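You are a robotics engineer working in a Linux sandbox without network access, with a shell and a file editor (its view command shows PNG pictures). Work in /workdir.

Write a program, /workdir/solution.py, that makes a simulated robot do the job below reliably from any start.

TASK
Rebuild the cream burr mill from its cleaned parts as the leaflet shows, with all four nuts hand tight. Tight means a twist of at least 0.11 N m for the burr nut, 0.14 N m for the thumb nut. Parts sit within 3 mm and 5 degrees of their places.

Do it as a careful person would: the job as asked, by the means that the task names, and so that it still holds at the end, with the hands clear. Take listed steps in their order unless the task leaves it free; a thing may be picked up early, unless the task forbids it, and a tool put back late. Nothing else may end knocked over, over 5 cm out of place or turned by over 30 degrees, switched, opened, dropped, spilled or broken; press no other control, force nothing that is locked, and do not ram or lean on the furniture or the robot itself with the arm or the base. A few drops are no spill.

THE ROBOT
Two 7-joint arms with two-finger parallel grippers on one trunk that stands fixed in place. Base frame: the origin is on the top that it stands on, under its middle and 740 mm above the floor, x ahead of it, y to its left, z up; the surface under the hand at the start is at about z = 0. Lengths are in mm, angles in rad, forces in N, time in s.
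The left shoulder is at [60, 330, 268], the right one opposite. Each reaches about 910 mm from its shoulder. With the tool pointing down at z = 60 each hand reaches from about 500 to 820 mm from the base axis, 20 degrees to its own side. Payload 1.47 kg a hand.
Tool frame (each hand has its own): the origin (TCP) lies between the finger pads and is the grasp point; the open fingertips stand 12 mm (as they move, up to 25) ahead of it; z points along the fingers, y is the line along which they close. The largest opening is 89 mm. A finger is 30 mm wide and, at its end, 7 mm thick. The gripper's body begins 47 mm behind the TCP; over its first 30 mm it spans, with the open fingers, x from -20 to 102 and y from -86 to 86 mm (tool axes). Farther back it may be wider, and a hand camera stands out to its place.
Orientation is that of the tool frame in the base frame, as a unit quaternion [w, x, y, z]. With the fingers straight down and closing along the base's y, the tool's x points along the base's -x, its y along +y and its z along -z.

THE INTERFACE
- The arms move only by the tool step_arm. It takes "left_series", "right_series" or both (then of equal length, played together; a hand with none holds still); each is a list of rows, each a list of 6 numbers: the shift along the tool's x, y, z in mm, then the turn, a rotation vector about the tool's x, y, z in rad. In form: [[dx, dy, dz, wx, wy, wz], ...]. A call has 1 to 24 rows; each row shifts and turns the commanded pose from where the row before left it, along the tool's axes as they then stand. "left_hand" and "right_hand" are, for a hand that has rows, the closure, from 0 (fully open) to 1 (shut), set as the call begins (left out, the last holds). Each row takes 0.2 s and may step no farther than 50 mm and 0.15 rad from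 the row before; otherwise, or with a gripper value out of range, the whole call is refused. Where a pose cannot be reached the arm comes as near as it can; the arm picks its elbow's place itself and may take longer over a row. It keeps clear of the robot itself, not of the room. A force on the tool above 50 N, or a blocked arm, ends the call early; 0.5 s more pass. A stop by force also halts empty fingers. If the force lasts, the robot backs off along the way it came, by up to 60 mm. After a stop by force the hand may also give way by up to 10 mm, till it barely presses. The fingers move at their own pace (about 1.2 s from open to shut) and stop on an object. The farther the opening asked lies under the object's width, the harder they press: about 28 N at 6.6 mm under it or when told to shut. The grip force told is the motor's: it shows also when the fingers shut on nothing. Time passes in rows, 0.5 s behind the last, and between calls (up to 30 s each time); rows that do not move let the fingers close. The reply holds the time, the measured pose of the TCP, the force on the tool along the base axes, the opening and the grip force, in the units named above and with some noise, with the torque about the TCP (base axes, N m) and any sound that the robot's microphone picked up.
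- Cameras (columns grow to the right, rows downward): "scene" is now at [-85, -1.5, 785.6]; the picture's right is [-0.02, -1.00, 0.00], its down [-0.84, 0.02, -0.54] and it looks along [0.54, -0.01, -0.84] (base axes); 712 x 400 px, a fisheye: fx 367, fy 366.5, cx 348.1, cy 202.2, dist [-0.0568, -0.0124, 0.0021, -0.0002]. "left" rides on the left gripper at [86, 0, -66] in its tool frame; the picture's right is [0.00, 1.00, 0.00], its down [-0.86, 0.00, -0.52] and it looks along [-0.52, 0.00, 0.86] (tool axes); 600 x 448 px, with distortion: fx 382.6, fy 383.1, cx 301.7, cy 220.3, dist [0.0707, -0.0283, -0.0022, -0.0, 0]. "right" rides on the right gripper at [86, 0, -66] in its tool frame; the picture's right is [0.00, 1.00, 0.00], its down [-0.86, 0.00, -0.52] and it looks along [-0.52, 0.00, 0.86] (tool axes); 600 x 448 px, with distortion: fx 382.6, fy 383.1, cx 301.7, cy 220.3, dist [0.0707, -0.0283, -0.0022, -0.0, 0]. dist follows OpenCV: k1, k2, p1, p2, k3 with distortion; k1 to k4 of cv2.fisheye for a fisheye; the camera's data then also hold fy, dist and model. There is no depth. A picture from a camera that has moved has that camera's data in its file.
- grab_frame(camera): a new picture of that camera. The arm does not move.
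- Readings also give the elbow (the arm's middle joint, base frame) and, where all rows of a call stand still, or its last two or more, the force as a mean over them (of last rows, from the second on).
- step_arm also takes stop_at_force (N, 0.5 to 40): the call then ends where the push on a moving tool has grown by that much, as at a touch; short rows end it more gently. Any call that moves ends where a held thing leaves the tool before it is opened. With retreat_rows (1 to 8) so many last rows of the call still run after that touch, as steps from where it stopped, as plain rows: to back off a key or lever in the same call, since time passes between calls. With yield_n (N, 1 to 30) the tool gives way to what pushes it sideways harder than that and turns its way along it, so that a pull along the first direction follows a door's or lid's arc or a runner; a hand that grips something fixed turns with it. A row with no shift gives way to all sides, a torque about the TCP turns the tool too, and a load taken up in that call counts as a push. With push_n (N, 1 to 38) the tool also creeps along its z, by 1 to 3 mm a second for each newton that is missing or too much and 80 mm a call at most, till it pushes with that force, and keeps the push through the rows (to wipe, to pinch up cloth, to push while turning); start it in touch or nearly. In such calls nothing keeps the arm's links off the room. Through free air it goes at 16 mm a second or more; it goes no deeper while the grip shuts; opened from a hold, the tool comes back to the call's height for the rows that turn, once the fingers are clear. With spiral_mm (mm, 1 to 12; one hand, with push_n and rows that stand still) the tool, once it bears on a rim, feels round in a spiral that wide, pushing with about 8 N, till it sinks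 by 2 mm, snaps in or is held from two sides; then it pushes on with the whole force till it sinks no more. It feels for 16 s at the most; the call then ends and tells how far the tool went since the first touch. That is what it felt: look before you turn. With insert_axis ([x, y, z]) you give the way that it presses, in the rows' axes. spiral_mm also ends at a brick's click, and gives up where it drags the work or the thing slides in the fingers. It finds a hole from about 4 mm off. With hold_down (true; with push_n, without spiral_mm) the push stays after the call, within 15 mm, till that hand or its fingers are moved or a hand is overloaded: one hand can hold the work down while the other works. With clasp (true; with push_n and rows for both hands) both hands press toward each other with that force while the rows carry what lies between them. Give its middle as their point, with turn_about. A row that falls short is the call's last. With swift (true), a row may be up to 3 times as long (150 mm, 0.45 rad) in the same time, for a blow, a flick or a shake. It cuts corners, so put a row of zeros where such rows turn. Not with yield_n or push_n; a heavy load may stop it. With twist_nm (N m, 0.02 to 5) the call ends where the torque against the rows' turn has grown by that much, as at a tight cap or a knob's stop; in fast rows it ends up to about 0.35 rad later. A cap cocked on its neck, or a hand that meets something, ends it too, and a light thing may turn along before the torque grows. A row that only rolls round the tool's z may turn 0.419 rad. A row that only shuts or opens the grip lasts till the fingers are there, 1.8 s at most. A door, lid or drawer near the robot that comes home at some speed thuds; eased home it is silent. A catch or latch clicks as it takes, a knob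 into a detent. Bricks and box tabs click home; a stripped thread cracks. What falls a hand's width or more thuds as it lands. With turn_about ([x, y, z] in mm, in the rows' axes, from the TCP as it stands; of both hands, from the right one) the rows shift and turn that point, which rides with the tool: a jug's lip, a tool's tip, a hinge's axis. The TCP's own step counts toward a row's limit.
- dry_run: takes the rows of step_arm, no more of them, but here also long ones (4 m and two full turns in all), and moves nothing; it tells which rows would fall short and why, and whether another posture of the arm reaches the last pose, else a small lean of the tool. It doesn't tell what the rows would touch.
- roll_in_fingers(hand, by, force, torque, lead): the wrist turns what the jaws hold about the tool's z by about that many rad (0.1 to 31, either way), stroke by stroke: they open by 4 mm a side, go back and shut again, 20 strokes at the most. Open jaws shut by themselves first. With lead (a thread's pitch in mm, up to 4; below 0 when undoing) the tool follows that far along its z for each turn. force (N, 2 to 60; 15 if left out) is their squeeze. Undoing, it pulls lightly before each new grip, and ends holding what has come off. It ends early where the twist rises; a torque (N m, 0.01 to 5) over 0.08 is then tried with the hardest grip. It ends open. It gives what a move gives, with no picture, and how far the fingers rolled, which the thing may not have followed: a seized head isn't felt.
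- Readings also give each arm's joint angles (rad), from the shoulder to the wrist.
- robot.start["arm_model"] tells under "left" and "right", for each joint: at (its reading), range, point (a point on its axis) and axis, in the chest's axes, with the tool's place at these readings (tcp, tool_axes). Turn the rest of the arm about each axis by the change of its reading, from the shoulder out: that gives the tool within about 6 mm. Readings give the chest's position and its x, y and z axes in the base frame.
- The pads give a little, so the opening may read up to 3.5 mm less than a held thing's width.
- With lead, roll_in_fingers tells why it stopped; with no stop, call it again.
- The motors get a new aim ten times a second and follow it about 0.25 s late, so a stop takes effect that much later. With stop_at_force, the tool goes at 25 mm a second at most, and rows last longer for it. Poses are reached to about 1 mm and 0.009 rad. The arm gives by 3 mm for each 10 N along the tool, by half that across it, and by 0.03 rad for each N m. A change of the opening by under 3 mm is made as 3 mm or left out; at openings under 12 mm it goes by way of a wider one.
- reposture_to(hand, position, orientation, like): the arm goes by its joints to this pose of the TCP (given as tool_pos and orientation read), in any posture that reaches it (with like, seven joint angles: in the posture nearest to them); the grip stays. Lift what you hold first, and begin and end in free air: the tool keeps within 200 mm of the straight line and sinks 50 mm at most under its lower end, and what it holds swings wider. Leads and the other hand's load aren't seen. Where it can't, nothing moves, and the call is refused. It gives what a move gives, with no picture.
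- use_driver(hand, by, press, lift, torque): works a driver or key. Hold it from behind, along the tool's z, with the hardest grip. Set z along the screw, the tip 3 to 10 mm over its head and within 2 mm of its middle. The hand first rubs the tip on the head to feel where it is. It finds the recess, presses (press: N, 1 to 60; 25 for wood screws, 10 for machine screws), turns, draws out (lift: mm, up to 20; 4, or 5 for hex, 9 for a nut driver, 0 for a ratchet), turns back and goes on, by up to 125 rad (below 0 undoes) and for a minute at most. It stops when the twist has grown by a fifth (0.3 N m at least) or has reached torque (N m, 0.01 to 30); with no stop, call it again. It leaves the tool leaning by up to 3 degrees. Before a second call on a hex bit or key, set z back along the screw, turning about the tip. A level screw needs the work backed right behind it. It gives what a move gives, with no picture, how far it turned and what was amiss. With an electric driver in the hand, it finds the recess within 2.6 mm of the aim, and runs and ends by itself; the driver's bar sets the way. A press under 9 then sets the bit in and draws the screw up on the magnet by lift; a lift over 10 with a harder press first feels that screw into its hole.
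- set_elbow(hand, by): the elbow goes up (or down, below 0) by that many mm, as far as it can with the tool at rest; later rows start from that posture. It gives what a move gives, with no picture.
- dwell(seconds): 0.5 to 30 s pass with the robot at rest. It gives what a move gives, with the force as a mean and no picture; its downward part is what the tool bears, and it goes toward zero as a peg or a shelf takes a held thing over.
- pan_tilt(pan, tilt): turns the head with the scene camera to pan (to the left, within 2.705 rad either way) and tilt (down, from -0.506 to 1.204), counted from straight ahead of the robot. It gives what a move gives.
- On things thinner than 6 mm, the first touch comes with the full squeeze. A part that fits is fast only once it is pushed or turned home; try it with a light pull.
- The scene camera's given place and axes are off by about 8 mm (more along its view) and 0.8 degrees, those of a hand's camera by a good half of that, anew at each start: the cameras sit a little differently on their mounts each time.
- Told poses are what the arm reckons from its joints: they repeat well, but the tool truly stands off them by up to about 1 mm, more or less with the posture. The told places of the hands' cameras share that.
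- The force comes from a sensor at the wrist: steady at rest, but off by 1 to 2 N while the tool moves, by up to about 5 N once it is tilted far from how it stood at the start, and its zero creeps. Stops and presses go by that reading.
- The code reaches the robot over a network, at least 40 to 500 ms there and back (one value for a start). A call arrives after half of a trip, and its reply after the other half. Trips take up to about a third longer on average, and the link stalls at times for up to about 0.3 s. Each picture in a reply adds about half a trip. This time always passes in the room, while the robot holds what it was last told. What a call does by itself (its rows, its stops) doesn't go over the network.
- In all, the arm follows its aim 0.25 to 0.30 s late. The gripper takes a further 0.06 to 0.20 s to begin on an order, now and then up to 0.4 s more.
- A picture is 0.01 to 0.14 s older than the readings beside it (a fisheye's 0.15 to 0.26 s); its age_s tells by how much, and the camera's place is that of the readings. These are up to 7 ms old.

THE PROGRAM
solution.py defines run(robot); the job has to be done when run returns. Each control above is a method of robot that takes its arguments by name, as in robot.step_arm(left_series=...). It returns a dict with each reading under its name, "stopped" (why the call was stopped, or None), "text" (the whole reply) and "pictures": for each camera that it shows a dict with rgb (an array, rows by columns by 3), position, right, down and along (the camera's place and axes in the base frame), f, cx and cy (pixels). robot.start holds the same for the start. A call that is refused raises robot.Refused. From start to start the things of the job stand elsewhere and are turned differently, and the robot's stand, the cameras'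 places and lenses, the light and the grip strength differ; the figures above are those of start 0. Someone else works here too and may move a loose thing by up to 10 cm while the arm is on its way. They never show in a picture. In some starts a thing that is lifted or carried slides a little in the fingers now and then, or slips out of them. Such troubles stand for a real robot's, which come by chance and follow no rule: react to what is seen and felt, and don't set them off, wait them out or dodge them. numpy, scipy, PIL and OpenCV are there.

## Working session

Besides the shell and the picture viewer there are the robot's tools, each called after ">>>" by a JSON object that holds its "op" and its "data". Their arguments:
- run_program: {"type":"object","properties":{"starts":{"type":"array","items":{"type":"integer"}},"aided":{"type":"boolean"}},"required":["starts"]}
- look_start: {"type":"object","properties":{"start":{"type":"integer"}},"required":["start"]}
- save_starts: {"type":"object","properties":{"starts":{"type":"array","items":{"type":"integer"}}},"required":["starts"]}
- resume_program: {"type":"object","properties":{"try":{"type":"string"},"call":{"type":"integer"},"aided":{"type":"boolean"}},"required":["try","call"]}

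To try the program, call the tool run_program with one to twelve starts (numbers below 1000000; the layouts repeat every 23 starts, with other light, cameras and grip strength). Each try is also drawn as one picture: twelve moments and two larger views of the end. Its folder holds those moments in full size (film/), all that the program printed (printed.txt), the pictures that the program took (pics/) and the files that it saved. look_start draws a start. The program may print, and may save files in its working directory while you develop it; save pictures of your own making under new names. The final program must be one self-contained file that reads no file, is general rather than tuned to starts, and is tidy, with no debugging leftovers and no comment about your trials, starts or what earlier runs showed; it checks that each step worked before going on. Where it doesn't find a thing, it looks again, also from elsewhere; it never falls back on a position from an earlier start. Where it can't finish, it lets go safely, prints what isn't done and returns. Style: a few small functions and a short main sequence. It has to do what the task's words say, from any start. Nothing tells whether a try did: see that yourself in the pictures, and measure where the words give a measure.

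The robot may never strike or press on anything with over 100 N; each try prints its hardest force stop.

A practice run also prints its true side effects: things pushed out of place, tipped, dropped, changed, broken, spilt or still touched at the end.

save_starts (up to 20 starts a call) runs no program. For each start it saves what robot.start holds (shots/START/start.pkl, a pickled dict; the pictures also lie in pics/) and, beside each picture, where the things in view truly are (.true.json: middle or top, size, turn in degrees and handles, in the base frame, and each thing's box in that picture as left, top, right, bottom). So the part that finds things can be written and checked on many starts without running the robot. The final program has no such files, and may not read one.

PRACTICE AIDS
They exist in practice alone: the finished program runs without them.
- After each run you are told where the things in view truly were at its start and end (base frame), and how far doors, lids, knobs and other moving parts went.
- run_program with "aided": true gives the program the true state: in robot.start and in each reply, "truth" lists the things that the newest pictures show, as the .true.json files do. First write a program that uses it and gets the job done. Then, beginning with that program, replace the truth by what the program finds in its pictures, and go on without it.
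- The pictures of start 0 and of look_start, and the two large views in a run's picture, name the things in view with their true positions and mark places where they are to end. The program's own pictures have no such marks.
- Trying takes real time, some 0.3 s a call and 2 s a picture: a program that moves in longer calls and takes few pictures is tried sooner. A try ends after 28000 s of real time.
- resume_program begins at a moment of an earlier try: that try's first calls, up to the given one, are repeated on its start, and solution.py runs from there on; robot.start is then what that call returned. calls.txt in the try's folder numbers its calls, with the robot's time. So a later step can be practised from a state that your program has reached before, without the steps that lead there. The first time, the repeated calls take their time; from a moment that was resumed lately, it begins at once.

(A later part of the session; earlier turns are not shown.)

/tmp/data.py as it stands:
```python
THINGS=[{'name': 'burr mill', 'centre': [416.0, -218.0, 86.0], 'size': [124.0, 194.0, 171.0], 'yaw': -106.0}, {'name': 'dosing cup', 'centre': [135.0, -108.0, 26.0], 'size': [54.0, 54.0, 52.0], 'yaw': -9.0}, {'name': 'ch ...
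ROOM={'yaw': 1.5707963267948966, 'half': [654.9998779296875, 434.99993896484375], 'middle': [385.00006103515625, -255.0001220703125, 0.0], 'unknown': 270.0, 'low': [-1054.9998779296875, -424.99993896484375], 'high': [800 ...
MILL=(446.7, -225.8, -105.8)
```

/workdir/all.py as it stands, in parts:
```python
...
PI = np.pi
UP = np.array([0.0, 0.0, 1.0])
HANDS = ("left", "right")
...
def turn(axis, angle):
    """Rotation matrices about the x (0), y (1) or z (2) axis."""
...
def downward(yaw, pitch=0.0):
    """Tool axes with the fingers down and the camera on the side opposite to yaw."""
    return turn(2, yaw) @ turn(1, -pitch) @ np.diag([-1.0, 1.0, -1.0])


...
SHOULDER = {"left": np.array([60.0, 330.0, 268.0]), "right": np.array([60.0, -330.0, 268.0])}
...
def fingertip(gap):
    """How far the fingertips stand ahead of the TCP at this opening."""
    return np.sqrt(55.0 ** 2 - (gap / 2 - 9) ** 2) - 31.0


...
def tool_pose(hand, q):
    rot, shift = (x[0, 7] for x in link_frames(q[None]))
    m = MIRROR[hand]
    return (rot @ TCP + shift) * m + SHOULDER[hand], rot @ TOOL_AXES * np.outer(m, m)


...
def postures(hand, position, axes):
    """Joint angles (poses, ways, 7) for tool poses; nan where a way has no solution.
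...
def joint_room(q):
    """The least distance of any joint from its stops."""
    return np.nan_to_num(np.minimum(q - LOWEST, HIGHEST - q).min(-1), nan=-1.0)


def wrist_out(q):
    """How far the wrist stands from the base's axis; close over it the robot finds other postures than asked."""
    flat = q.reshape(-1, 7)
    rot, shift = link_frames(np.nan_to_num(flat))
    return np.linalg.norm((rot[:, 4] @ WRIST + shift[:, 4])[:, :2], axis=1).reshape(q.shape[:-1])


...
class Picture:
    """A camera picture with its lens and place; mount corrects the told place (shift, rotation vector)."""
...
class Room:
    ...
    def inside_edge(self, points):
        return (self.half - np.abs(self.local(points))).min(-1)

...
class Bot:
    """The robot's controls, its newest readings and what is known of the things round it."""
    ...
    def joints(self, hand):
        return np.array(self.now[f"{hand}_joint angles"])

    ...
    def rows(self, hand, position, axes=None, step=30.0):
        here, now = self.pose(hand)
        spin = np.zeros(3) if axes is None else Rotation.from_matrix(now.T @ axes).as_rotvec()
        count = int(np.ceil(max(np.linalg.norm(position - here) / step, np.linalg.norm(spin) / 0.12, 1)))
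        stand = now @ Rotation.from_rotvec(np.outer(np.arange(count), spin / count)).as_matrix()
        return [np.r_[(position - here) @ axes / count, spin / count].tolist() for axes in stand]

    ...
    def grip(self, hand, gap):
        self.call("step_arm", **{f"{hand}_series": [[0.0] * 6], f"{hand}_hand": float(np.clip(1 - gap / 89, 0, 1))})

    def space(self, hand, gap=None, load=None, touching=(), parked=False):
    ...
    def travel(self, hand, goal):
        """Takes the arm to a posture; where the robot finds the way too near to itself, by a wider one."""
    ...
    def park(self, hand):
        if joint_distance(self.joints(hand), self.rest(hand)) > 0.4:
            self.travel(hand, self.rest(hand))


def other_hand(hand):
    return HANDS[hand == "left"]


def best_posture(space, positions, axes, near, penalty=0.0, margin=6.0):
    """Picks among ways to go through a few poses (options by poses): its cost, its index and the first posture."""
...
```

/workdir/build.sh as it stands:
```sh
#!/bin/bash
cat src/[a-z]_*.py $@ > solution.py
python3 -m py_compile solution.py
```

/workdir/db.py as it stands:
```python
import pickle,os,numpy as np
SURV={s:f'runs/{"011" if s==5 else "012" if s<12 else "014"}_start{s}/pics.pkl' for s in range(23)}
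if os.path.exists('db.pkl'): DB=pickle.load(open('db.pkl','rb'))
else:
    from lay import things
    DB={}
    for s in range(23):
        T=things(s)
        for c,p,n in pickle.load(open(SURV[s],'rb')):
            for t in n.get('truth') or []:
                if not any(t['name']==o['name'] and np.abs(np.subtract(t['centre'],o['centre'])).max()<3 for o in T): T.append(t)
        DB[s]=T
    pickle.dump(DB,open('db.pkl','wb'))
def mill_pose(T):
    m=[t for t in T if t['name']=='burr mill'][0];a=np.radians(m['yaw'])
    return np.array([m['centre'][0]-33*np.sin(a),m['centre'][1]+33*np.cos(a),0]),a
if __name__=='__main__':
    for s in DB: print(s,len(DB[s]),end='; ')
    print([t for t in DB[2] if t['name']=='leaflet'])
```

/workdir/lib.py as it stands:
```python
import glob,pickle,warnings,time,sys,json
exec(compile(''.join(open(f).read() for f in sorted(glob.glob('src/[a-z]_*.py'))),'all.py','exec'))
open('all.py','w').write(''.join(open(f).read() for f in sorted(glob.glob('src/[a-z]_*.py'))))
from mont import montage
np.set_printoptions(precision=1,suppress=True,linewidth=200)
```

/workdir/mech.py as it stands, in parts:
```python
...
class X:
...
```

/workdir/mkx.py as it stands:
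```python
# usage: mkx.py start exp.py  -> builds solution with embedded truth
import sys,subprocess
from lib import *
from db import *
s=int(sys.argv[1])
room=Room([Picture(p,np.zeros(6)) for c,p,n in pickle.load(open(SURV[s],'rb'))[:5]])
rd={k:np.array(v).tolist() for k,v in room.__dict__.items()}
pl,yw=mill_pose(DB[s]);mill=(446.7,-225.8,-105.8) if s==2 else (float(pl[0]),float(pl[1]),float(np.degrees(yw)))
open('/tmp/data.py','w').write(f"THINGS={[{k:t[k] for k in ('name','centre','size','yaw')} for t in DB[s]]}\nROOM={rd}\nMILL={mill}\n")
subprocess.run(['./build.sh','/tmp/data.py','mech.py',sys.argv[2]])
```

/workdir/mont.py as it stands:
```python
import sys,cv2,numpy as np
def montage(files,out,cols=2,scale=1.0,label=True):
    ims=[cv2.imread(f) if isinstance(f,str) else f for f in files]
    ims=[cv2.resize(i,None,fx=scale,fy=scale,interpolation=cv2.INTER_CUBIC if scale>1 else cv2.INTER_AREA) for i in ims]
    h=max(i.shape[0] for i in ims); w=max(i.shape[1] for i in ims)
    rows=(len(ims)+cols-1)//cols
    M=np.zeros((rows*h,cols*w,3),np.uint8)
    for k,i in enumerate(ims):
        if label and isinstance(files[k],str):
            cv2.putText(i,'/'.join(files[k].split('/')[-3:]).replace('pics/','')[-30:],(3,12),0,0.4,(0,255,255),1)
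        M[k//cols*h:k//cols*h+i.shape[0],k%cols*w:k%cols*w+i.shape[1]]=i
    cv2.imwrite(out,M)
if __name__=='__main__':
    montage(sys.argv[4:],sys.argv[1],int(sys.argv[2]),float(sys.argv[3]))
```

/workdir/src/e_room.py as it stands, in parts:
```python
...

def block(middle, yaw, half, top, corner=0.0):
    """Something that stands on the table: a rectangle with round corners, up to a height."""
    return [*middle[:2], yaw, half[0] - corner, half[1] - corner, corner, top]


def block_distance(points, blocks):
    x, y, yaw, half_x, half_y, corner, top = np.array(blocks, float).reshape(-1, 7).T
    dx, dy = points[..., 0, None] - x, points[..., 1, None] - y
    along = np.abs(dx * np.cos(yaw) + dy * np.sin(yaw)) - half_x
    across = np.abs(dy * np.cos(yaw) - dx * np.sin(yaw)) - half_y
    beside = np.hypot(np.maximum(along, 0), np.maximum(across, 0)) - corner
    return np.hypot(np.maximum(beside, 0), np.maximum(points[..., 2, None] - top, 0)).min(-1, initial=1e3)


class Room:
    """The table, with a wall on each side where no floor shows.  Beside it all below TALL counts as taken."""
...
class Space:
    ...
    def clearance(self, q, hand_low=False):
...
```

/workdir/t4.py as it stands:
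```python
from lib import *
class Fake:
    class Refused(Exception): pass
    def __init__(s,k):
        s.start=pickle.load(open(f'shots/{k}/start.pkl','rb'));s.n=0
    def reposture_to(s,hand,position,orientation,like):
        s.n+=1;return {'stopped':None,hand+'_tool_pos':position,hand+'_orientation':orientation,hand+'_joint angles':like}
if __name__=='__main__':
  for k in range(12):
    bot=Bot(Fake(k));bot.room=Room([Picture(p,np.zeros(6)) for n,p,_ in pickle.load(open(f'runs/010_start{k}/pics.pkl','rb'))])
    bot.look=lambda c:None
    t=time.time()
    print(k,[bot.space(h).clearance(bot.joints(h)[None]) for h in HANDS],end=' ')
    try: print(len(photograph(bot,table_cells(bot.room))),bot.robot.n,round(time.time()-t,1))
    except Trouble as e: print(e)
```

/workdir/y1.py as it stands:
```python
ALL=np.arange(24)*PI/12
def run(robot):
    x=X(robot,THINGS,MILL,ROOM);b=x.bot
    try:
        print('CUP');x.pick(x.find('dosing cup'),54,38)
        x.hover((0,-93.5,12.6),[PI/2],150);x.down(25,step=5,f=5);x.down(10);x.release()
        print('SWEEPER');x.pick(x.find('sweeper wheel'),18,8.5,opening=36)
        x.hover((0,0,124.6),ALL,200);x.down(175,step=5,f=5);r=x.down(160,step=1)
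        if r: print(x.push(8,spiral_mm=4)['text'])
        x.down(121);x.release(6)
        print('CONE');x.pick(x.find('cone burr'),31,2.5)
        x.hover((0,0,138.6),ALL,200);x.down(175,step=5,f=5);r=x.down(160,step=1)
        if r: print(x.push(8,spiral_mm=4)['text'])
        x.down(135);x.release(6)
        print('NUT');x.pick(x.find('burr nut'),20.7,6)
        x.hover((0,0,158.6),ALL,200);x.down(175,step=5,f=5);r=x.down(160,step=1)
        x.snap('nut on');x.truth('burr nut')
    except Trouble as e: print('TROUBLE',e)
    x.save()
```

```bash
cd /workdir
python3 - <<'E'
from lib import *
from db import *
ab={'dosing cup':'cup','chute':'chu','sweeper wheel':'swp','cone burr':'con','burr nut':'bnt','spacer':'spc','burr carrier':'car','thumb nut':'thn','ring burr':'rng','bean tube':'tub','bean tube stopper':'stp'}
for s in range(23):
    pl,yw=mill_pose(DB[s]);cup=pl+turn(2,yw)@[0,-93.5,0]
    d=lambda p,h:int(np.hypot(*(np.array(p[:2])-SHOULDER[h][:2])))
    mh=[h for h in HANDS if 230<d(pl,h)<620]
    o=[]
    for t in DB[s]:
        if t['name'] in ab:
            ok=[h for h in HANDS if 215<d(t['centre'],h)<700]
            if not set(ok)&set(mh): o.append(f"{ab[t['name']]}({d(t['centre'],'left')},{d(t['centre'],'right')})")
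    print(s,'mill',d(pl,'left'),d(pl,'right'),'cup',d(cup,'left'),d(cup,'right'),[h[0] for h in mh],' '.join(o))
E
```

```text
0 mill 473 301 cup 566 288 ['l', 'r'] thn(702,198)
1 mill 588 290 cup 625 203 ['l', 'r'] spc(707,122) spc(745,182)
2 mill 678 401 cup 609 324 ['r'] con(565,164) rng(741,182) spc(724,121)
3 mill 385 581 cup 310 528 ['l', 'r'] 
4 mill 455 456 cup 486 365 ['l', 'r'] 
5 mill 205 581 cup 123 638 ['r'] car(343,866) rng(388,817) spc(338,741) spc(611,956) spc(590,1047) stp(511,164) thn(523,913) thn(493,859) thn(216,727)
6 mill 286 614 cup 224 552 ['l', 'r'] cup(126,719) bnt(210,851)
7 mill 629 377 cup 610 283 ['r'] thn(716,147) thn(673,177)
8 mill 191 631 cup 278 594 [] cup(481,731) chu(178,519) swp(408,589) con(204,490) car(418,823) rng(528,907) spc(556,1009) tub(256,459) stp(474,186) bnt(430,253) thn(434,938) thn(351,737) spc(348,428) spc(89,691) thn(136,742)
9 mill 150 631 cup 237 588 [] cup(153,510) chu(404,624) swp(257,742) con(332,592) car(667,962) rng(377,899) spc(383,729) spc(534,868) spc(511,1002) tub(331,379) stp(415,461) bnt(369,311) thn(540,1007) thn(300,798) thn(476,557)
10 mill 423 629 cup 348 563 ['l'] spc(773,346) spc(155,576)
11 mill 491 440 cup 508 347 ['l', 'r'] car(738,152)
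12 mill 453 611 cup 369 558 ['l', 'r'] 
13 mill 670 378 cup 622 290 ['r'] cup(551,181) chu(505,157) rng(806,167)
14 mill 644 461 cup 606 369 ['r'] car(635,157) rng(743,146)
15 mill 525 349 cup 558 258 ['l', 'r'] 
16 mill 446 560 cup 362 589 ['l', 'r'] tub(180,808)
17 mill 410 612 cup 343 542 ['l', 'r'] 
18 mill 404 386 cup 494 388 ['l', 'r'] 
19 mill 380 572 cup 451 647 ['l', 'r'] stp(123,763)
20 mill 419 554 cup 353 490 ['l', 'r'] stp(198,801)
21 mill 473 674 cup 472 585 ['l'] spc(746,347) thn(704,429)
22 mill 539 159 cup 563 227 ['l'] spc(803,328) thn(710,352) thn(724,291) spc(720,214) thn(741,168)
```

```bash
cd /workdir && cat > y3.py <<'E'
def run(robot):
    x=X(robot,THINGS,MILL,ROOM);b=x.bot;D=[];b.room.unknown=80
    call=b.call
    def cl(c,**a):
        if c!='reposture_to': return call(c,**a)
        q0=b.joints(a['hand'])
        try: r=Bot.call(b,c,**a)
        except Refusal as e: D.append((a['hand'],q0,np.array(a['like']),None,str(e)));raise
        D.append((a['hand'],q0,np.array(a['like']),b.joints(a['hand']),r['stopped']));return r
    b.call=cl
    rng=np.random.default_rng(int(robot.start['pictures']['scene']['f']*1000))
    bad=0
    for h in HANDS:
        b.park(other_hand(h));b.grip(h,45)
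        for n in range(36):
            r=rng.uniform(100,200) if n%2 else rng.uniform(250,620);a=rng.uniform(-2,2)
            p=SHOULDER[h]*(1,1,0)+(r*np.cos(a),r*np.sin(a),rng.uniform(130,260))
            if b.room.inside_edge(p)<30: continue
            ax=downward(np.arange(12)*PI/6);pos=np.tile(p,(12,1,1))
            cost,k,q=best_posture(b.space(h),pos,ax[:,None],b.joints(h),penalty=rng.random(12),margin=15)
            if k is None: continue
            try: b.travel(h,q)
            except Trouble as e:
                bad+=1
                if 'stopped' in str(e): print(e);break
    print(len(D),sum(d[3] is None for d in D),bad)
    pickle.dump(D,open('rep.pkl','wb'))
E
python3 mkx.py 2 y3.py
```

```text
(no output)
```

>>> {"op": "run_program", "data": {"starts": [2,25,48], "aided": true}}

```text
start 2: the program ran to its end; ended at 377 s after 215 calls; force stops 0; side effects: none; picture: runs/017_start2/film.png
truly, at the start (base frame, mm): burr mill middle [416.0, -218.0, 86.0], turned -106.0 degrees; dosing cup middle [135.0, -108.0, 26.0], turned -9.0 degrees; chute middle [544.0, -63.0, 17.0], turned 77.0 degrees; sweeper wheel middle [317.0, -91.0, 7.0], turned -90.0 degrees; cone burr middle [184.0, -222.0, 10.0], turned 46.0 degrees; burr carrier middle [354.0, -415.0, 8.0], turned 48.0 degrees; spacer middle [448.0, -506.0, 8.0], turned 155.0 degrees; bean tube middle [422.0, 234.0, 35.0], turned -76.0 degrees; bean tube stopper middle [328.0, 176.0, 15.0], turned 106.0 degrees; burr nut middle [177.0, 42.0, 9.0], turned 14.0 degrees; thumb nut middle [374.0, -593.0, 13.0], turned 116.0 degrees; thumb nut middle [363.0, -646.0, 13.0], turned 77.0 degrees; leaflet middle [583.0, -607.0, 133.0], turned -93.0 degrees
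truly, at the end (base frame, mm): burr mill middle [416.0, -218.0, 86.0], turned -106.0 degrees; dosing cup middle [135.0, -108.0, 26.0], turned -9.0 degrees; chute middle [544.0, -63.0, 17.0], turned 77.0 degrees; sweeper wheel middle [317.0, -91.0, 7.0], turned -90.0 degrees; cone burr middle [184.0, -222.0, 10.0], turned 46.0 degrees; burr carrier middle [354.0, -415.0, 8.0], turned 48.0 degrees; ring burr middle [232.0, -391.0, 11.0], turned 110.0 degrees; spacer middle [168.0, -386.0, 8.0], turned -153.0 degrees; bean tube middle [422.0, 234.0, 35.0], turned -76.0 degrees; bean tube stopper middle [328.0, 176.0, 15.0], turned 106.0 degrees; burr nut middle [177.0, 42.0, 9.0], turned 14.0 degrees; thumb nut middle [374.0, -593.0, 13.0], turned 116.0 degrees; thumb nut middle [363.0, -646.0, 13.0], turned 77.0 degrees
the arm was stopped: stopped (left hand): the arm was blocked (upper arm on something outside); the commanded pose is now the measured one
213 15 6

start 25: the program ran to its end; ended at 321 s after 210 calls; force stops 0; side effects: pressed on front wall with the arm or base; picture: runs/017_start25/film.png
truly, at the start (base frame, mm): burr mill middle [416.0, -218.0, 86.0], turned -106.0 degrees; dosing cup middle [135.0, -108.0, 26.0], turned -9.0 degrees; chute middle [544.0, -63.0, 17.0], turned 77.0 degrees; sweeper wheel middle [317.0, -91.0, 7.0], turned -90.0 degrees; cone burr middle [184.0, -222.0, 10.0], turned 46.0 degrees; burr carrier middle [354.0, -415.0, 8.0], turned 48.0 degrees; ring burr middle [232.0, -391.0, 11.0], turned 110.0 degrees; spacer middle [448.0, -506.0, 8.0], turned 155.0 degrees; spacer middle [168.0, -386.0, 8.0], turned -153.0 degrees; spacer middle [175.0, -603.0, 8.0], turned -117.0 degrees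; bean tube middle [422.0, 234.0, 35.0], turned -76.0 degrees; bean tube stopper middle [328.0, 176.0, 15.0], turned 106.0 degrees; burr nut middle [177.0, 42.0, 9.0], turned 14.0 degrees; thumb nut middle [180.0, -692.0, 13.0], turned 106.0 degrees; thumb nut middle [374.0, -593.0, 13.0], turned 116.0 degrees; thumb nut middle [363.0, -646.0, 13.0], turned 77.0 degrees
truly, at the end (base frame, mm): burr mill middle [416.0, -218.0, 86.0], turned -106.0 degrees; dosing cup middle [135.0, -108.0, 26.0], turned -9.0 degrees; chute middle [544.0, -63.0, 17.0], turned 77.0 degrees; sweeper wheel middle [317.0, -91.0, 7.0], turned -90.0 degrees; cone burr middle [184.0, -222.0, 10.0], turned 46.0 degrees; ring burr middle [232.0, -391.0, 11.0], turned 110.0 degrees; spacer middle [168.0, -386.0, 8.0], turned -153.0 degrees; bean tube middle [422.0, 234.0, 35.0], turned -76.0 degrees; bean tube stopper middle [328.0, 176.0, 15.0], turned 106.0 degrees; burr nut middle [177.0, 42.0, 9.0], turned 14.0 degrees; thumb nut middle [374.0, -593.0, 13.0], turned 116.0 degrees; thumb nut middle [363.0, -646.0, 13.0], turned 77.0 degrees
the arm was stopped: stopped (left hand): the arm was blocked (upper arm on something outside); the commanded pose is now the measured one
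208 12 5

start 48: the program ran to its end; ended at 404 s after 219 calls; force stops 0; side effects: none; picture: runs/017_start48/film.png
truly, at the start (base frame, mm): burr mill middle [416.0, -218.0, 86.0], turned -106.0 degrees; dosing cup middle [135.0, -108.0, 26.0], turned -9.0 degrees; chute middle [544.0, -63.0, 17.0], turned 77.0 degrees; sweeper wheel middle [317.0, -91.0, 7.0], turned -90.0 degrees; cone burr middle [184.0, -222.0, 10.0], turned 46.0 degrees; burr carrier middle [354.0, -415.0, 8.0], turned 48.0 degrees; ring burr middle [232.0, -391.0, 11.0], turned 110.0 degrees; spacer middle [175.0, -603.0, 8.0], turned -117.0 degrees; bean tube middle [422.0, 234.0, 35.0], turned -76.0 degrees; bean tube stopper middle [328.0, 176.0, 15.0], turned 106.0 degrees; burr nut middle [177.0, 42.0, 9.0], turned 14.0 degrees; thumb nut middle [180.0, -692.0, 13.0], turned 106.0 degrees; thumb nut middle [374.0, -593.0, 13.0], turned 116.0 degrees; thumb nut middle [363.0, -646.0, 13.0], turned 77.0 degrees
truly, at the end (base frame, mm): burr mill middle [416.0, -218.0, 86.0], turned -106.0 degrees; dosing cup middle [135.0, -108.0, 26.0], turned -9.0 degrees; chute middle [544.0, -63.0, 17.0], turned 77.0 degrees; sweeper wheel middle [317.0, -91.0, 7.0], turned -90.0 degrees; cone burr middle [184.0, -222.0, 10.0], turned 46.0 degrees; ring burr middle [232.0, -391.0, 11.0], turned 110.0 degrees; spacer middle [168.0, -386.0, 8.0], turned -153.0 degrees; bean tube middle [422.0, 234.0, 35.0], turned -76.0 degrees; bean tube stopper middle [328.0, 176.0, 15.0], turned 106.0 degrees; burr nut middle [177.0, 42.0, 9.0], turned 14.0 degrees; thumb nut middle [363.0, -646.0, 13.0], turned 77.0 degrees
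the arm was stopped: stopped (left hand): the arm was blocked (upper arm on something outside); the commanded pose is now the measured one
217 9 4
```

```bash
cd /workdir && cat > r1.py <<'E'
from lib import *
np.set_printoptions(precision=2)
for s in (2,25,48):
    D=pickle.load(open(f'runs/017_start{s}/rep.pkl','rb'));last=None
    print('start',s)
    for h,q0,like,q1,txt in D:
        if q1 is None:
            if last is not None and np.allclose(last,like,atol=.03): continue
            last=like;print(' REF',h[0],q0,like,'w',wrist_out(like).round(),txt[25:50])
        elif np.abs(q1-like).max()>0.35 or txt: print(' DEV',h[0],q0,like,q1,'w',wrist_out(like).round(),txt and txt[:30])
    ok=np.array([d[2] for d in D if d[3] is not None]);print(' accepted |q6|<0.2:',np.sort(ok[np.abs(ok[:,5])<0.2,5]))
E
python3 r1.py
```

```text
start 2
 REF l [ 1.95 -0.52 -0.56  1.16  0.52  1.75  1.3 ] [ 2.05 -0.58 -0.6   1.51  1.02  1.    1.55] w 226.0  it found no way there; n
 REF l [ 1.95 -0.52 -0.56  1.16  0.52  1.75  1.3 ] [ 2.   -0.56 -0.59  1.51  1.06  1.02  1.54] w 227.0  it found no way there; n
 REF l [ 2.73 -1.66 -0.47  2.84 -0.48  1.93  1.09] [ 2.88 -1.71 -0.33  2.87 -0.35  1.97  0.17] w 72.0  it found no way there; n
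 REF l [ 2.51  0.82 -2.18  2.62 -2.19 -0.81  1.29] [ 2.83  0.98 -2.58  2.8  -2.66 -1.28  1.44] w 173.0  it found no way there; n
 DEV l [ 2.63 -1.78 -0.53  2.87 -0.58  2.01  0.38] [ 2.78 -1.74 -0.55  2.73  0.36  1.38 -0.14] [ 2.62 -1.75 -0.58  2.85 -0.51  2.    0.35] w 144.0 stopped (left hand): the arm w
 DEV l [ 2.78 -1.39 -0.57  2.49 -0.47  2.    0.25] [ 2.77 -1.26 -0.51  2.05 -0.45  1.97  0.31] [ 2.34 -1.04 -0.5   2.08 -0.24  1.82 -0.04] w 211.0 None
 REF r [ 1.13 -1.26 -0.3   2.68 -0.33  1.7   0.54] [ 1.16 -1.81 -0.5   2.9  -0.55  2.02  1.56] w 103.0  it found no way there; n
 REF r [-1.42 -1.17  0.17  2.83  0.17  1.48 -2.05] [-1.67 -1.48  0.26  2.91  0.26  1.7  -2.14] w 67.0  it found no way there; n
 accepted |q6|<0.2: [-0.19 -0.18 -0.14 -0.1  -0.1  -0.08 -0.06 -0.04  0.02  0.04  0.07  0.13  0.14]
start 25
 REF l [ 1.96 -0.51 -0.56  1.15  0.52  1.75  1.3 ] [ 2.05 -0.58 -0.6   1.51  1.02  1.    1.56] w 226.0  it found no way there; n
 REF l [ 1.96 -0.51 -0.56  1.15  0.52  1.75  1.3 ] [ 2.   -0.56 -0.6   1.5   1.06  1.02  1.54] w 228.0  it found no way there; n
 REF l [ 2.77 -1.54 -0.49  2.94 -0.5   1.71  1.36] [ 2.88 -1.71 -0.33  2.87 -0.35  1.97  0.17] w 72.0  it found no way there; n
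 REF l [ 2.55  0.79 -2.19  2.65 -2.21 -0.81  1.3 ] [ 2.83  0.98 -2.58  2.8  -2.66 -1.28  1.44] w 173.0  it found no way there; n
 DEV l [ 2.72 -1.34 -0.81  2.7  -0.86  1.66  0.68] [ 2.89 -1.91 -0.54  2.83 -0.63  2.17  0.61] [ 2.61 -1.63 -0.6   2.83 -0.63  1.89  0.39] w 131.0 stopped (left hand): the arm w
 REF r [-1.43 -1.16  0.2   2.73  0.2   1.57 -2.06] [-1.67 -1.48  0.26  2.91  0.26  1.7  -2.14] w 67.0  it found no way there; n
 accepted |q6|<0.2: [-0.18 -0.16 -0.08 -0.08 -0.03 -0.01  0.03  0.03  0.07  0.17  0.2 ]
start 48
 DEV l [ 2.71 -1.28 -0.51  2.29 -0.16  1.95  0.81] [ 2.82 -1.28 -0.52  1.84 -0.17  2.26  1.05] [ 2.42 -1.06 -0.57  1.86 -0.07  2.21  0.65] w 258.0 None
 DEV l [ 2.34 -0.9  -0.61  1.67  0.78  1.72  1.24] [ 2.42 -0.92 -0.61  1.98  1.29  0.67  1.67] [ 1.35 -0.01 -0.42  1.47 -1.15 -1.56 -1.42] w 229.0 None
 REF l [ 2.77 -1.54 -0.48  2.94 -0.5   1.71  1.36] [ 2.88 -1.71 -0.33  2.87 -0.35  1.97  0.17] w 72.0  it found no way there; n
 REF l [ 2.5   0.74 -2.15  2.58 -2.16 -0.69  1.3 ] [ 2.83  0.98 -2.58  2.8  -2.66 -1.28  1.44] w 173.0  it found no way there; n
 DEV l [ 2.73 -1.57 -0.75  2.78 -0.8   1.83  0.62] [ 2.89 -1.91 -0.54  2.83 -0.63  2.17  0.61] [ 2.63 -1.76 -0.54  2.87 -0.6   1.99  0.39] w 131.0 stopped (left hand): the arm w
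 DEV r [ 1.11 -1.49 -0.29  2.73 -0.37  1.87  0.49] [ 1.24 -1.92 -0.41  2.73 -0.52  2.29  1.55] [ 0.53 -1.64 -0.39  2.81 -0.42  1.95  0.92] w 137.0 None
 REF r [-1.43 -1.16  0.2   2.73  0.2   1.56 -2.06] [-1.67 -1.48  0.26  2.91  0.26  1.7  -2.14] w 67.0  it found no way there; n
 accepted |q6|<0.2: [-0.18 -0.11 -0.09 -0.08 -0.04 -0.04 -0.04 -0.01  0.02  0.03  0.04  0.07  0.08  0.1 ]
```

```bash
cd /workdir && cat > r2.py <<'E'
from lib import *
np.set_printoptions(precision=2)
def jac(h,q):
    p,R=tool_pose(h,q);J=[]
    for i in range(7):
        d=q.copy();d[i]+=1e-5;p2,R2=tool_pose(h,d);J.append(np.r_[(p2-p)/1e-5/1000,Rotation.from_matrix(R2@R.T).as_rotvec()/1e-5*0.3])
    return np.array(J).T
A=[]
for s in (2,25,48): A+=pickle.load(open(f'runs/017_start{s}/rep.pkl','rb'))
X=[];Y=[];rows=[]
for h,q0,like,q1,txt in A:
    U,S,V=np.linalg.svd(jac(h,like));n=V[-1]
    if q1 is None or np.abs(q1-like).max()>1: rows.append((abs(like[4]),'BAD',S[-1],like,n,0));continue
    if txt: continue
    t=(q1-like)@n;rows.append((abs(like[4]),'ok',S[-1],like,n,t))
    X.append(np.r_[n*like,n]);Y.append(t)
X=np.array(X);Y=np.array(Y);c=np.linalg.lstsq(X,Y,rcond=None)[0];print(c,Y.std(),(Y-X@c).std())
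seen=[]
for r in sorted(rows,key=lambda r:r[0]):
    if 0.9<r[0]<1.9 and not any(np.allclose(r[3],q,atol=.06) for q in seen):
        seen.append(r[3]);print(r[1],'%.3f'%r[2],r[3],r[4]*np.sign(r[5] or 1),'%.2f'%abs(r[5]))
print(np.percentile([r[2] for r in rows],[1,5,25,50]))
E
python3 r2.py
```

```text
[-0.04 -0.19 -0.01 -0.36 -0.09  0.   -0.03 -0.12  0.   -0.11  0.68 -0.15  0.09 -0.1 ] 0.11631027718438677 0.07492790223805461
ok 0.139 [ 2.81 -1.42 -0.83  2.68 -0.9   1.74  0.73] [-0.5   0.51  0.09  0.07  0.26 -0.53 -0.36] 0.16
ok 0.081 [ 0.05 -0.26 -0.19  2.34  0.94  0.49 -1.63] [-0.7   0.04  0.64 -0.03  0.25  0.14 -0.16] 0.00
ok 0.103 [ 0.19 -0.92 -0.16  2.83  0.94  0.66 -1.81] [-0.57  0.1   0.43 -0.07  0.49  0.36 -0.34] 0.03
ok 0.095 [ 0.2  -0.85 -0.16  2.83  0.95  0.59 -1.8 ] [ 0.56 -0.09 -0.45  0.07 -0.49 -0.34  0.34] 0.05
ok 0.073 [ 0.79 -0.56 -0.14  2.59  0.95  0.37  1.66] [ 0.59 -0.06 -0.5   0.07 -0.47 -0.24  0.33] 0.05
ok 0.064 [ 0.15 -0.49  0.16  2.65 -0.95  0.31  2.15] [-0.58 -0.06  0.54  0.06  0.46 -0.22 -0.32] 0.08
ok 0.074 [ 1.69  0.02 -0.95  2.35 -0.97  0.53  1.15] [-0.7  -0.02  0.71 -0.   -0.03  0.02  0.02] 0.29
ok 0.143 [ 2.81 -1.36 -0.91  2.61 -0.98  1.75  0.76] [-0.46  0.55  0.05  0.07  0.27 -0.55 -0.32] 0.19
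BAD 0.090 [ 2.05 -0.58 -0.6   1.51  1.02  1.    1.55] [ 0.65 -0.26 -0.13  0.05 -0.57 -0.35  0.2 ] 0.00
ok 0.080 [ 1.7  -0.16 -1.02  2.41 -1.06  0.65  1.17] [-0.69  0.17  0.64  0.03  0.2  -0.17 -0.12] 0.14
ok 0.135 [ 2.79 -1.42 -0.99  2.68 -1.06  1.7   0.8 ] [-0.41  0.58  0.05  0.06  0.27 -0.58 -0.28] 0.08
ok 0.129 [ 2.72 -0.92 -1.12  2.53 -1.18  1.32  0.85] [-0.38  0.59  0.13  0.05  0.35 -0.57 -0.2 ] 0.03
ok 0.124 [ 2.8  -0.84 -1.14  2.51 -1.2   1.26  0.87] [ 0.38 -0.59 -0.14 -0.04 -0.36  0.57  0.19] 0.00
ok 0.125 [ 2.71 -0.87 -1.19  2.52 -1.25  1.26  0.88] [ 0.34 -0.61 -0.11 -0.04 -0.35  0.59  0.17] 0.02
BAD 0.104 [ 2.42 -0.92 -0.61  1.98  1.29  0.67  1.67] [ 0.57 -0.33 -0.04  0.04 -0.53 -0.5   0.17] 0.00
ok 0.055 [ 1.88  0.22 -1.26  2.33 -1.3   0.27  1.21] [-0.52 -0.33  0.6  -0.04 -0.36  0.31  0.18] 0.08
ok 0.031 [ 0.35 -0.43 -0.31  2.45  1.34  0.07 -1.87] [ 0.65 -0.1  -0.54  0.06 -0.38 -0.26  0.24] 0.02
ok 0.019 [ 0.39 -0.35 -0.28  2.48  1.34 -0.03 -2.07] [ 0.61 -0.08 -0.54  0.08 -0.42 -0.2   0.31] 0.00
ok 0.020 [ 1.47 -0.46 -0.33  2.45  1.37 -0.04  1.8 ] [-0.57  0.11  0.46 -0.09  0.49  0.25 -0.36] 0.08
ok 0.017 [ 1.57 -0.51 -0.29  2.45  1.37 -0.09  1.68] [-0.46  0.1   0.37 -0.11  0.6   0.23 -0.47] 0.11
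ok 0.015 [ 1.74 -0.43 -0.28  2.39  1.39 -0.08  1.05] [-0.56  0.09  0.46 -0.1   0.51  0.23 -0.39] 0.06
ok 0.023 [ 0.24 -0.55  0.24  2.65 -1.42  0.02  1.67] [-0.64 -0.1   0.52  0.06  0.39 -0.32 -0.25] 0.03
ok 0.027 [ 1.34 -0.32 -0.21  2.3   1.44  0.04  2.53] [-0.72  0.06  0.61 -0.03  0.24  0.21 -0.12] 0.08
ok 0.063 [ 0.34 -0.86 -0.25  2.72  1.44  0.4  -1.41] [-0.68  0.14  0.42 -0.03  0.3   0.49 -0.11] 0.01
ok 0.076 [ 2.63 -0.43 -1.41  2.38 -1.46  0.89  0.98] [-0.26  0.65  0.05  0.02  0.36 -0.61 -0.07] 0.11
ok 0.057 [ 2.04  0.3  -1.42  2.21 -1.47  0.28  1.24] [-0.28 -0.52  0.48 -0.03 -0.4   0.49  0.11] 0.06
ok 0.041 [ 2.03  0.16 -1.43  2.43 -1.48  0.2   1.24] [-0.44 -0.46  0.55 -0.03 -0.32  0.43  0.1 ] 0.09
ok 0.004 [ 1.11 -0.45 -0.22  2.61  1.48 -0.16  1.92] [-0.18  0.06  0.17 -0.16  0.69  0.09 -0.65] 0.06
ok 0.054 [ 2.65 -0.3  -1.45  2.46 -1.5   0.68  1.  ] [-0.27  0.65  0.11  0.01  0.34 -0.61 -0.06] 0.11
ok 0.067 [ 2.62 -0.38 -1.47  2.44 -1.51  0.77  1.  ] [-0.19  0.67  0.02  0.01  0.34 -0.62 -0.04] 0.09
ok 0.008 [ 1.13 -0.54 -0.23  2.58  1.55 -0.1   1.95] [-0.71  0.09  0.55 -0.02  0.25  0.35 -0.09] 0.06
ok 0.009 [ 0.89 -0.49 -0.24  2.47  1.63 -0.11  1.99] [-0.72  0.07  0.56  0.06 -0.08  0.32  0.24] 0.04
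ok 0.019 [ 2.6   0.04 -1.66  2.42 -1.7   0.31  1.08] [-0.69  0.25  0.63 -0.02  0.06 -0.23  0.06] 0.11
ok 0.109 [ 1.93 -0.52 -0.63  2.29  1.72 -1.28  1.34] [-0.7   0.26  0.45 -0.02  0.25  0.4  -0.08] 0.15
ok 0.008 [ 1.76 -0.49 -0.35  2.26  1.72 -0.19  1.25] [-0.08 -0.03  0.08  0.18 -0.67  0.03  0.71] 0.02
ok 0.036 [ 2.5   0.24 -1.76  2.41 -1.79  0.1   1.13] [-0.5   0.5   0.37 -0.09 -0.1  -0.47  0.36] 0.05
ok 0.029 [ 2.27  0.4  -1.77  2.33 -1.82 -0.01  1.3 ] [ 0.32 -0.45 -0.18  0.15  0.34  0.42 -0.6 ] 0.03
ok 0.031 [ 2.3   0.53 -1.81  2.41 -1.86 -0.24  1.31] [ 0.01  0.14 -0.09  0.16  0.69 -0.12 -0.68] 0.15
ok 0.034 [ 0.32 -0.8  -0.32  2.72  1.89  0.08 -1.06] [-0.56  0.1   0.42  0.12 -0.31  0.37  0.5 ] 0.08
ok 0.023 [ 0.33 -0.67 -0.32  2.72  1.89 -0.06 -1.05] [-0.36  0.02  0.33  0.15 -0.52  0.2   0.65] 0.00
ok 0.013 [ 0.26 -0.37 -0.34  2.54  1.9  -0.18 -0.97] [-0.02 -0.05  0.07  0.17 -0.67  0.    0.72] 0.14
[0.01 0.03 0.1  0.13]
```

```bash
cd /workdir
cat > src/c_parts.py <<'E'
# ---------------------------------------------------------------- the parts and their places

@dataclass(frozen=True)
class Kind:
    """A part's size, and where the fingers take it: how far apart, and with their tips how high over its foot."""
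    name: str
    radius: float
    height: float
    width: float = 0.0
    tips: float = 0.0
    alike: int = 24  # the number of its turns that are as good as each other


MILL = Kind("mill", 62, 171, alike=1)
LEAFLET = Kind("leaflet", 210, 265, alike=1)
CUP = Kind("dosing cup", 27, 52, 54, 36)
CHUTE = Kind("chute", 27, 34, 22, 12, alike=1)
SWEEPER = Kind("sweeper wheel", 24.5, 14, 17.5, 8.5)
CONE = Kind("cone burr", 16, 20, 32, 2.5)
BURR_NUT = Kind("burr nut", 10.5, 17, 20.7, 6)
SPACER = Kind("spacer", 7, 16, 13, 5)
CARRIER = Kind("burr carrier", 53, 16, 58, 7.5, alike=3)
THUMB_NUT = Kind("thumb nut", 11, 25, 22, 17)
RING_BURR = Kind("ring burr", 24.3, 22, 49, 14.5)
TUBE = Kind("bean tube", 29, 70, 57.5, 40)
STOPPER = Kind("stopper", 29, 30, 20, 19)


def block(middle, yaw, half, top, corner=0.0):
    """Something that stands on the table: a rectangle with round corners, up to a height."""
    return [*middle[:2], yaw, half[0] - corner, half[1] - corner, corner, top]


@dataclass(eq=False)
class Thing:
    """A thing in the room; its place is the middle of its foot."""
    kind: Kind
    place: np.ndarray
    yaw: float = 0.0

    def at(self, points):
        return self.place + np.asarray(points, float) @ turn(2, self.yaw).T

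    def blocks(self):
        if self.kind is MILL:
            return [block(self.at((0, -33, 0)), self.yaw, (62, 97), 18, 16),
                    block(self.at((0, -3, 0)), self.yaw, (56, 61), 125, 14), block(self.place, 0, (47, 47), 171, 47)]
        if self.kind is LEAFLET:
            return [block(self.at((0, (y + 97) / 2, 0)), self.yaw, (210, (97 - y) / 2), min(265, 2 * (y + 112)))
                    for y in range(-96, 30, 16)]
        radius = self.kind.radius
        return [block(self.place, 0, (radius, radius), self.place[2] + self.kind.height, radius)]


@dataclass(frozen=True)
class Step:
    """A part's seat in the mill's frame, and the ways to hold it there: (tool's yaw, part's offset along the tool's x)."""
    kind: Kind
    seat: tuple
    ways: tuple
    entry: float  # the height of its foot where it meets what guides it


STUD_ANGLES = np.radians([90, 210, 330])
STUDS = [(44 * np.cos(a), 44 * np.sin(a)) for a in STUD_ANGLES]
ANY_WAY = tuple((yaw, 0.0) for yaw in np.arange(24) * PI / 12)


def toward(angles, offset):
    """Ways with the fingers closing across these directions and shifted along them."""
    return tuple(way for a in angles for way in ((a, offset), (a + PI, -offset)))


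STEPS = [
    Step(CUP, (0, -93.5, 14.0), tuple((PI / 2 + a, 0.0) for a in (0, -0.2, 0.2)), 18),
    Step(CHUTE, (0, -79.5, 68.0), ((PI / 2, -3.5),), 100),
    Step(SWEEPER, (0, 0, 124.6), ANY_WAY, 171),
    Step(CONE, (0, 0, 138.6), ANY_WAY, 171),
    Step(BURR_NUT, (0, 0, 158.6), ANY_WAY, 171),
    *(Step(SPACER, (*stud, 124.6), toward([a], 4.5), 158) for stud, a in zip(STUDS, STUD_ANGLES)),
    Step(CARRIER, (0, 0, 140.6), toward(STUD_ANGLES, 3.0), 158),
    *(Step(THUMB_NUT, (*stud, 146.6), toward([a], 0.0), 158) for stud, a in zip(STUDS, STUD_ANGLES)),
    Step(RING_BURR, (0, 0, 144.0), toward(STUD_ANGLES, 7.5), 176),
    Step(TUBE, (0, 0, 156.6), ANY_WAY, 176),
    Step(STOPPER, (0, 0, 218.6), ANY_WAY, 227)]


E
python3 - <<'E'
s=open('src/e_room.py').read()
a=s.index('def block(');b=s.index('def block_distance')
s=s[:a]+s[b:]
open('src/e_room.py','w').write(s)
E
cat > sim.py <<'E'
from lib import *
from db import *
from t4 import Fake
KIND={k.name:k for k in (MILL,LEAFLET,CUP,CHUTE,SWEEPER,CONE,BURR_NUT,SPACER,CARRIER,THUMB_NUT,RING_BURR,TUBE,STOPPER)}
KIND['burr mill']=MILL;KIND['bean tube stopper']=STOPPER
_R={}
def room_of(s):
    if not _R and os.path.exists('rooms.pkl'): _R.update(pickle.load(open('rooms.pkl','rb')))
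    if s not in _R:
        _R[s]=Room([Picture(p,np.zeros(6)) for c,p,n in pickle.load(open(SURV[s],'rb'))[:5]]).__dict__;pickle.dump(_R,open('rooms.pkl','wb'))
    r=Room.__new__(Room);r.__dict__.update(_R[s]);return r
def true_things(T):
    out=[]
    for t in T:
        k=KIND[t['name']];th=Thing(k,np.array([*t['centre'][:2],0.]),np.radians(t['yaw']))
        if k is MILL: th.place=th.at((0,33.3,0))
        out.append(th)
    return out
def world(s):
    bot=Bot(Fake(s));bot.room=room_of(s);bot.room.unknown=60;bot.things=true_things(DB[s]);bot.mill=[t for t in bot.things if t.kind is MILL][0]
    return bot
E
cat > f1.py <<'E'
from sim import *
def ordinary(q):
    return (np.abs(q[...,2])<0.9)&(np.abs(q[...,4])<0.8)&(q[...,5]>0.25)&(q[...,1]>-1.2)&(wrist_out(q)>100)&(joint_room(q)>0.05)
def best(space,pos,ax):
    o,n=pos.shape[:2];ax=np.broadcast_to(ax,(o,n,3,3))
    q=postures(space.hand,pos,ax).reshape(o,n,-1,7).swapaxes(1,2)
    ok=ordinary(q).all(-1)&(np.nan_to_num(np.abs(np.diff(q,axis=2)),nan=9).max((2,3))<0.9)
    odd=np.abs(q[...,2]).max(-1)+np.abs(q[...,4]).max(-1);odd=np.where(ok,odd,9)
    res=(-99,9,0)
    for k in range(o):
        w=odd[k].argmin()
        if odd[k,w]<9:
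            c=space.clearance(q[k,w],hand_low=True).min()
            if min(c,20)-10*odd[k,w]>min(res[0],20)-10*res[1]: res=(c,odd[k,w],q[k,w,:,3].min())
    return res
for s in range(23):
    bot=world(s);m=bot.mill;out=[];can={}
    for i,st in enumerate(STEPS):
        w=np.array(st.ways);ax=downward(w[:,0]+m.yaw);k=st.kind
        g=m.at(st.seat)+UP*(k.tips+fingertip(k.width))-w[:,1:]*ax[:,:,0]
        pos=np.stack([g+UP*(max(st.entry,130)+18-st.seat[2]),g],1)
        r={h:best(bot.space(h,gap=k.width+8,touching=[m],parked=True),pos,ax[:,None]) for h in HANDS}
        can[i]=[h for h in HANDS if r[h][0]>8]
        b=max(r.values())
        if b[0]<15 or b[1]>0.5 or b[2]<0.5: out.append(f"P{i}:{k.name[:5]}({b[0]:.0f},{b[1]:.1f},{b[2]:.1f})")
    for t in bot.things:
        k=t.kind
        if k in(MILL,LEAFLET): continue
        n=24 if k.alike==24 else 6 if k.alike==3 else 2
        yaw=t.yaw+PI/2+np.arange(n)*2*PI/n
        for pitch in (0,0.3,0.55):
            ps=np.repeat([pitch,-pitch],n) if pitch else np.zeros(n);ys=np.resize(yaw,len(ps))
            ax=downward(ys,ps);off=8*np.sign(ps)[:,None]
            g=t.place+UP*(k.tips+(7*np.sin(abs(ps)))[:,None])-off*ax[:,:,0]-fingertip(k.width)*ax[:,:,2]
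            pos=np.stack([g+UP*70,g],1)
            r={h:best(bot.space(h,gap=min(89,k.width+16),touching=[t],parked=True),pos,ax[:,None]) for h in HANDS}
            b=max(r.values())
            if b[0]>6: break
        d=[int(np.hypot(*(t.place-SHOULDER[h])[:2])) for h in HANDS]
        if pitch or b[0]<12: out.append(f"{k.name[:5]}{d}p{pitch}({b[0]:.0f},{b[1]:.1f})")
    print(s,''.join('B' if len(c)==2 else c[0][0] if c else '!' for c in can.values()),' '.join(out),flush=True)
E
time python3 f1.py
```

```text
0 BBBBBBBBBBBBBBB sweep[579, 103]p0(7,0.0) cone [491, 212]p0.3(22,0.7) stopp[297, 369]p0.3(19,1.0) burr [239, 422]p0(10,0.0)
1 lBBBBBBBBBBBBBB dosin[383, 280]p0(12,0.0) chute[561, 99]p0.55(7,1.1) sweep[471, 325]p0.3(15,0.9) cone [536, 208]p0.3(74,0.1) space[745, 182]p0.3(34,0.1)
2 BBBBBrBBBrBBBBr ring [741, 182]p0.3(45,0.1) space[724, 121]p0.3(16,0.4)
3 BBBBBBBBBBBBBBB 
4 BBBBBBBBBBBBBBB sweep[386, 274]p0.3(7,0.2) stopp[253, 408]p0(12,0.0)
5 r!rrrrrrrrrrrrr P1:chute(3,0.0,1.3) cone [379, 383]p0.55(1,0.8) bean [136, 580]p0.3(34,0.9)
6 BBBBBBBBBBBBBBB dosin[126, 719]p0.3(30,0.4) burr [210, 851]p0.3(62,0.1)
7 BBBBBBBBBBBBBBB P1:chute(60,0.5,2.7)
8 BBrrrrrrrrrrrrr chute[178, 519]p0(10,0.0) cone [204, 490]p0.3(36,0.2) space[89, 691]p0.55(7,0.2) thumb[136, 742]p0.55(4,0.1)
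9 rrrrrrrrrrrrrrr P5:space(9,0.0,1.1) P9:thumb(13,0.0,1.1) dosin[153, 510]p0.3(26,0.1)
10 BBBBBBBBBBBBBBB 
11 BBBBBBBBBBBBBBB cone [582, 97]p0.3(12,0.4) burr [738, 152]p0.3(74,0.1) burr [285, 375]p0.55(4,0.3)
12 BBBBBBBBBBBBBBB 
13 BBBBBrBBBrBBBBr chute[505, 157]p0(6,0.0) space[595, 436]p0.3(16,0.2) ring [806, 167]p0.3(88,0.1)
14 BBBBBBBBBBBBBBB chute[566, 522]p0.55(-19,0.3) ring [743, 146]p0.3(25,0.1)
15 BBBBBBBBBBBBBBB stopp[498, 191]p0(7,0.0) burr [351, 314]p0.3(6,1.1)
16 BBBBBBBBBBBBBBB space[371, 293]p0.55(13,0.7) bean [180, 808]p0.3(92,0.1)
17 BBBBBBBBBBBBBBB 
18 BBBBBBBBBBBBBBB dosin[390, 295]p0(9,0.0) cone [108, 558]p0.3(12,0.4)
19 BBBBBBBBBBBBBBB burr [386, 700]p0(10,0.0) stopp[123, 763]p0.3(7,0.3)
20 BBBBBBBBBBBBBBB burr [356, 325]p0(7,0.0) bean [107, 571]p0.3(22,0.2) stopp[198, 801]p0.3(48,0.1)
21 BBBBBlBBBlBBBBl 
22 BBlllllBlllBlll space[720, 214]p0.3(27,0.1) thumb[741, 168]p0.3(32,0.1)
real	0m35.369s
user	0m32.442s
sys	0m0.803s
```

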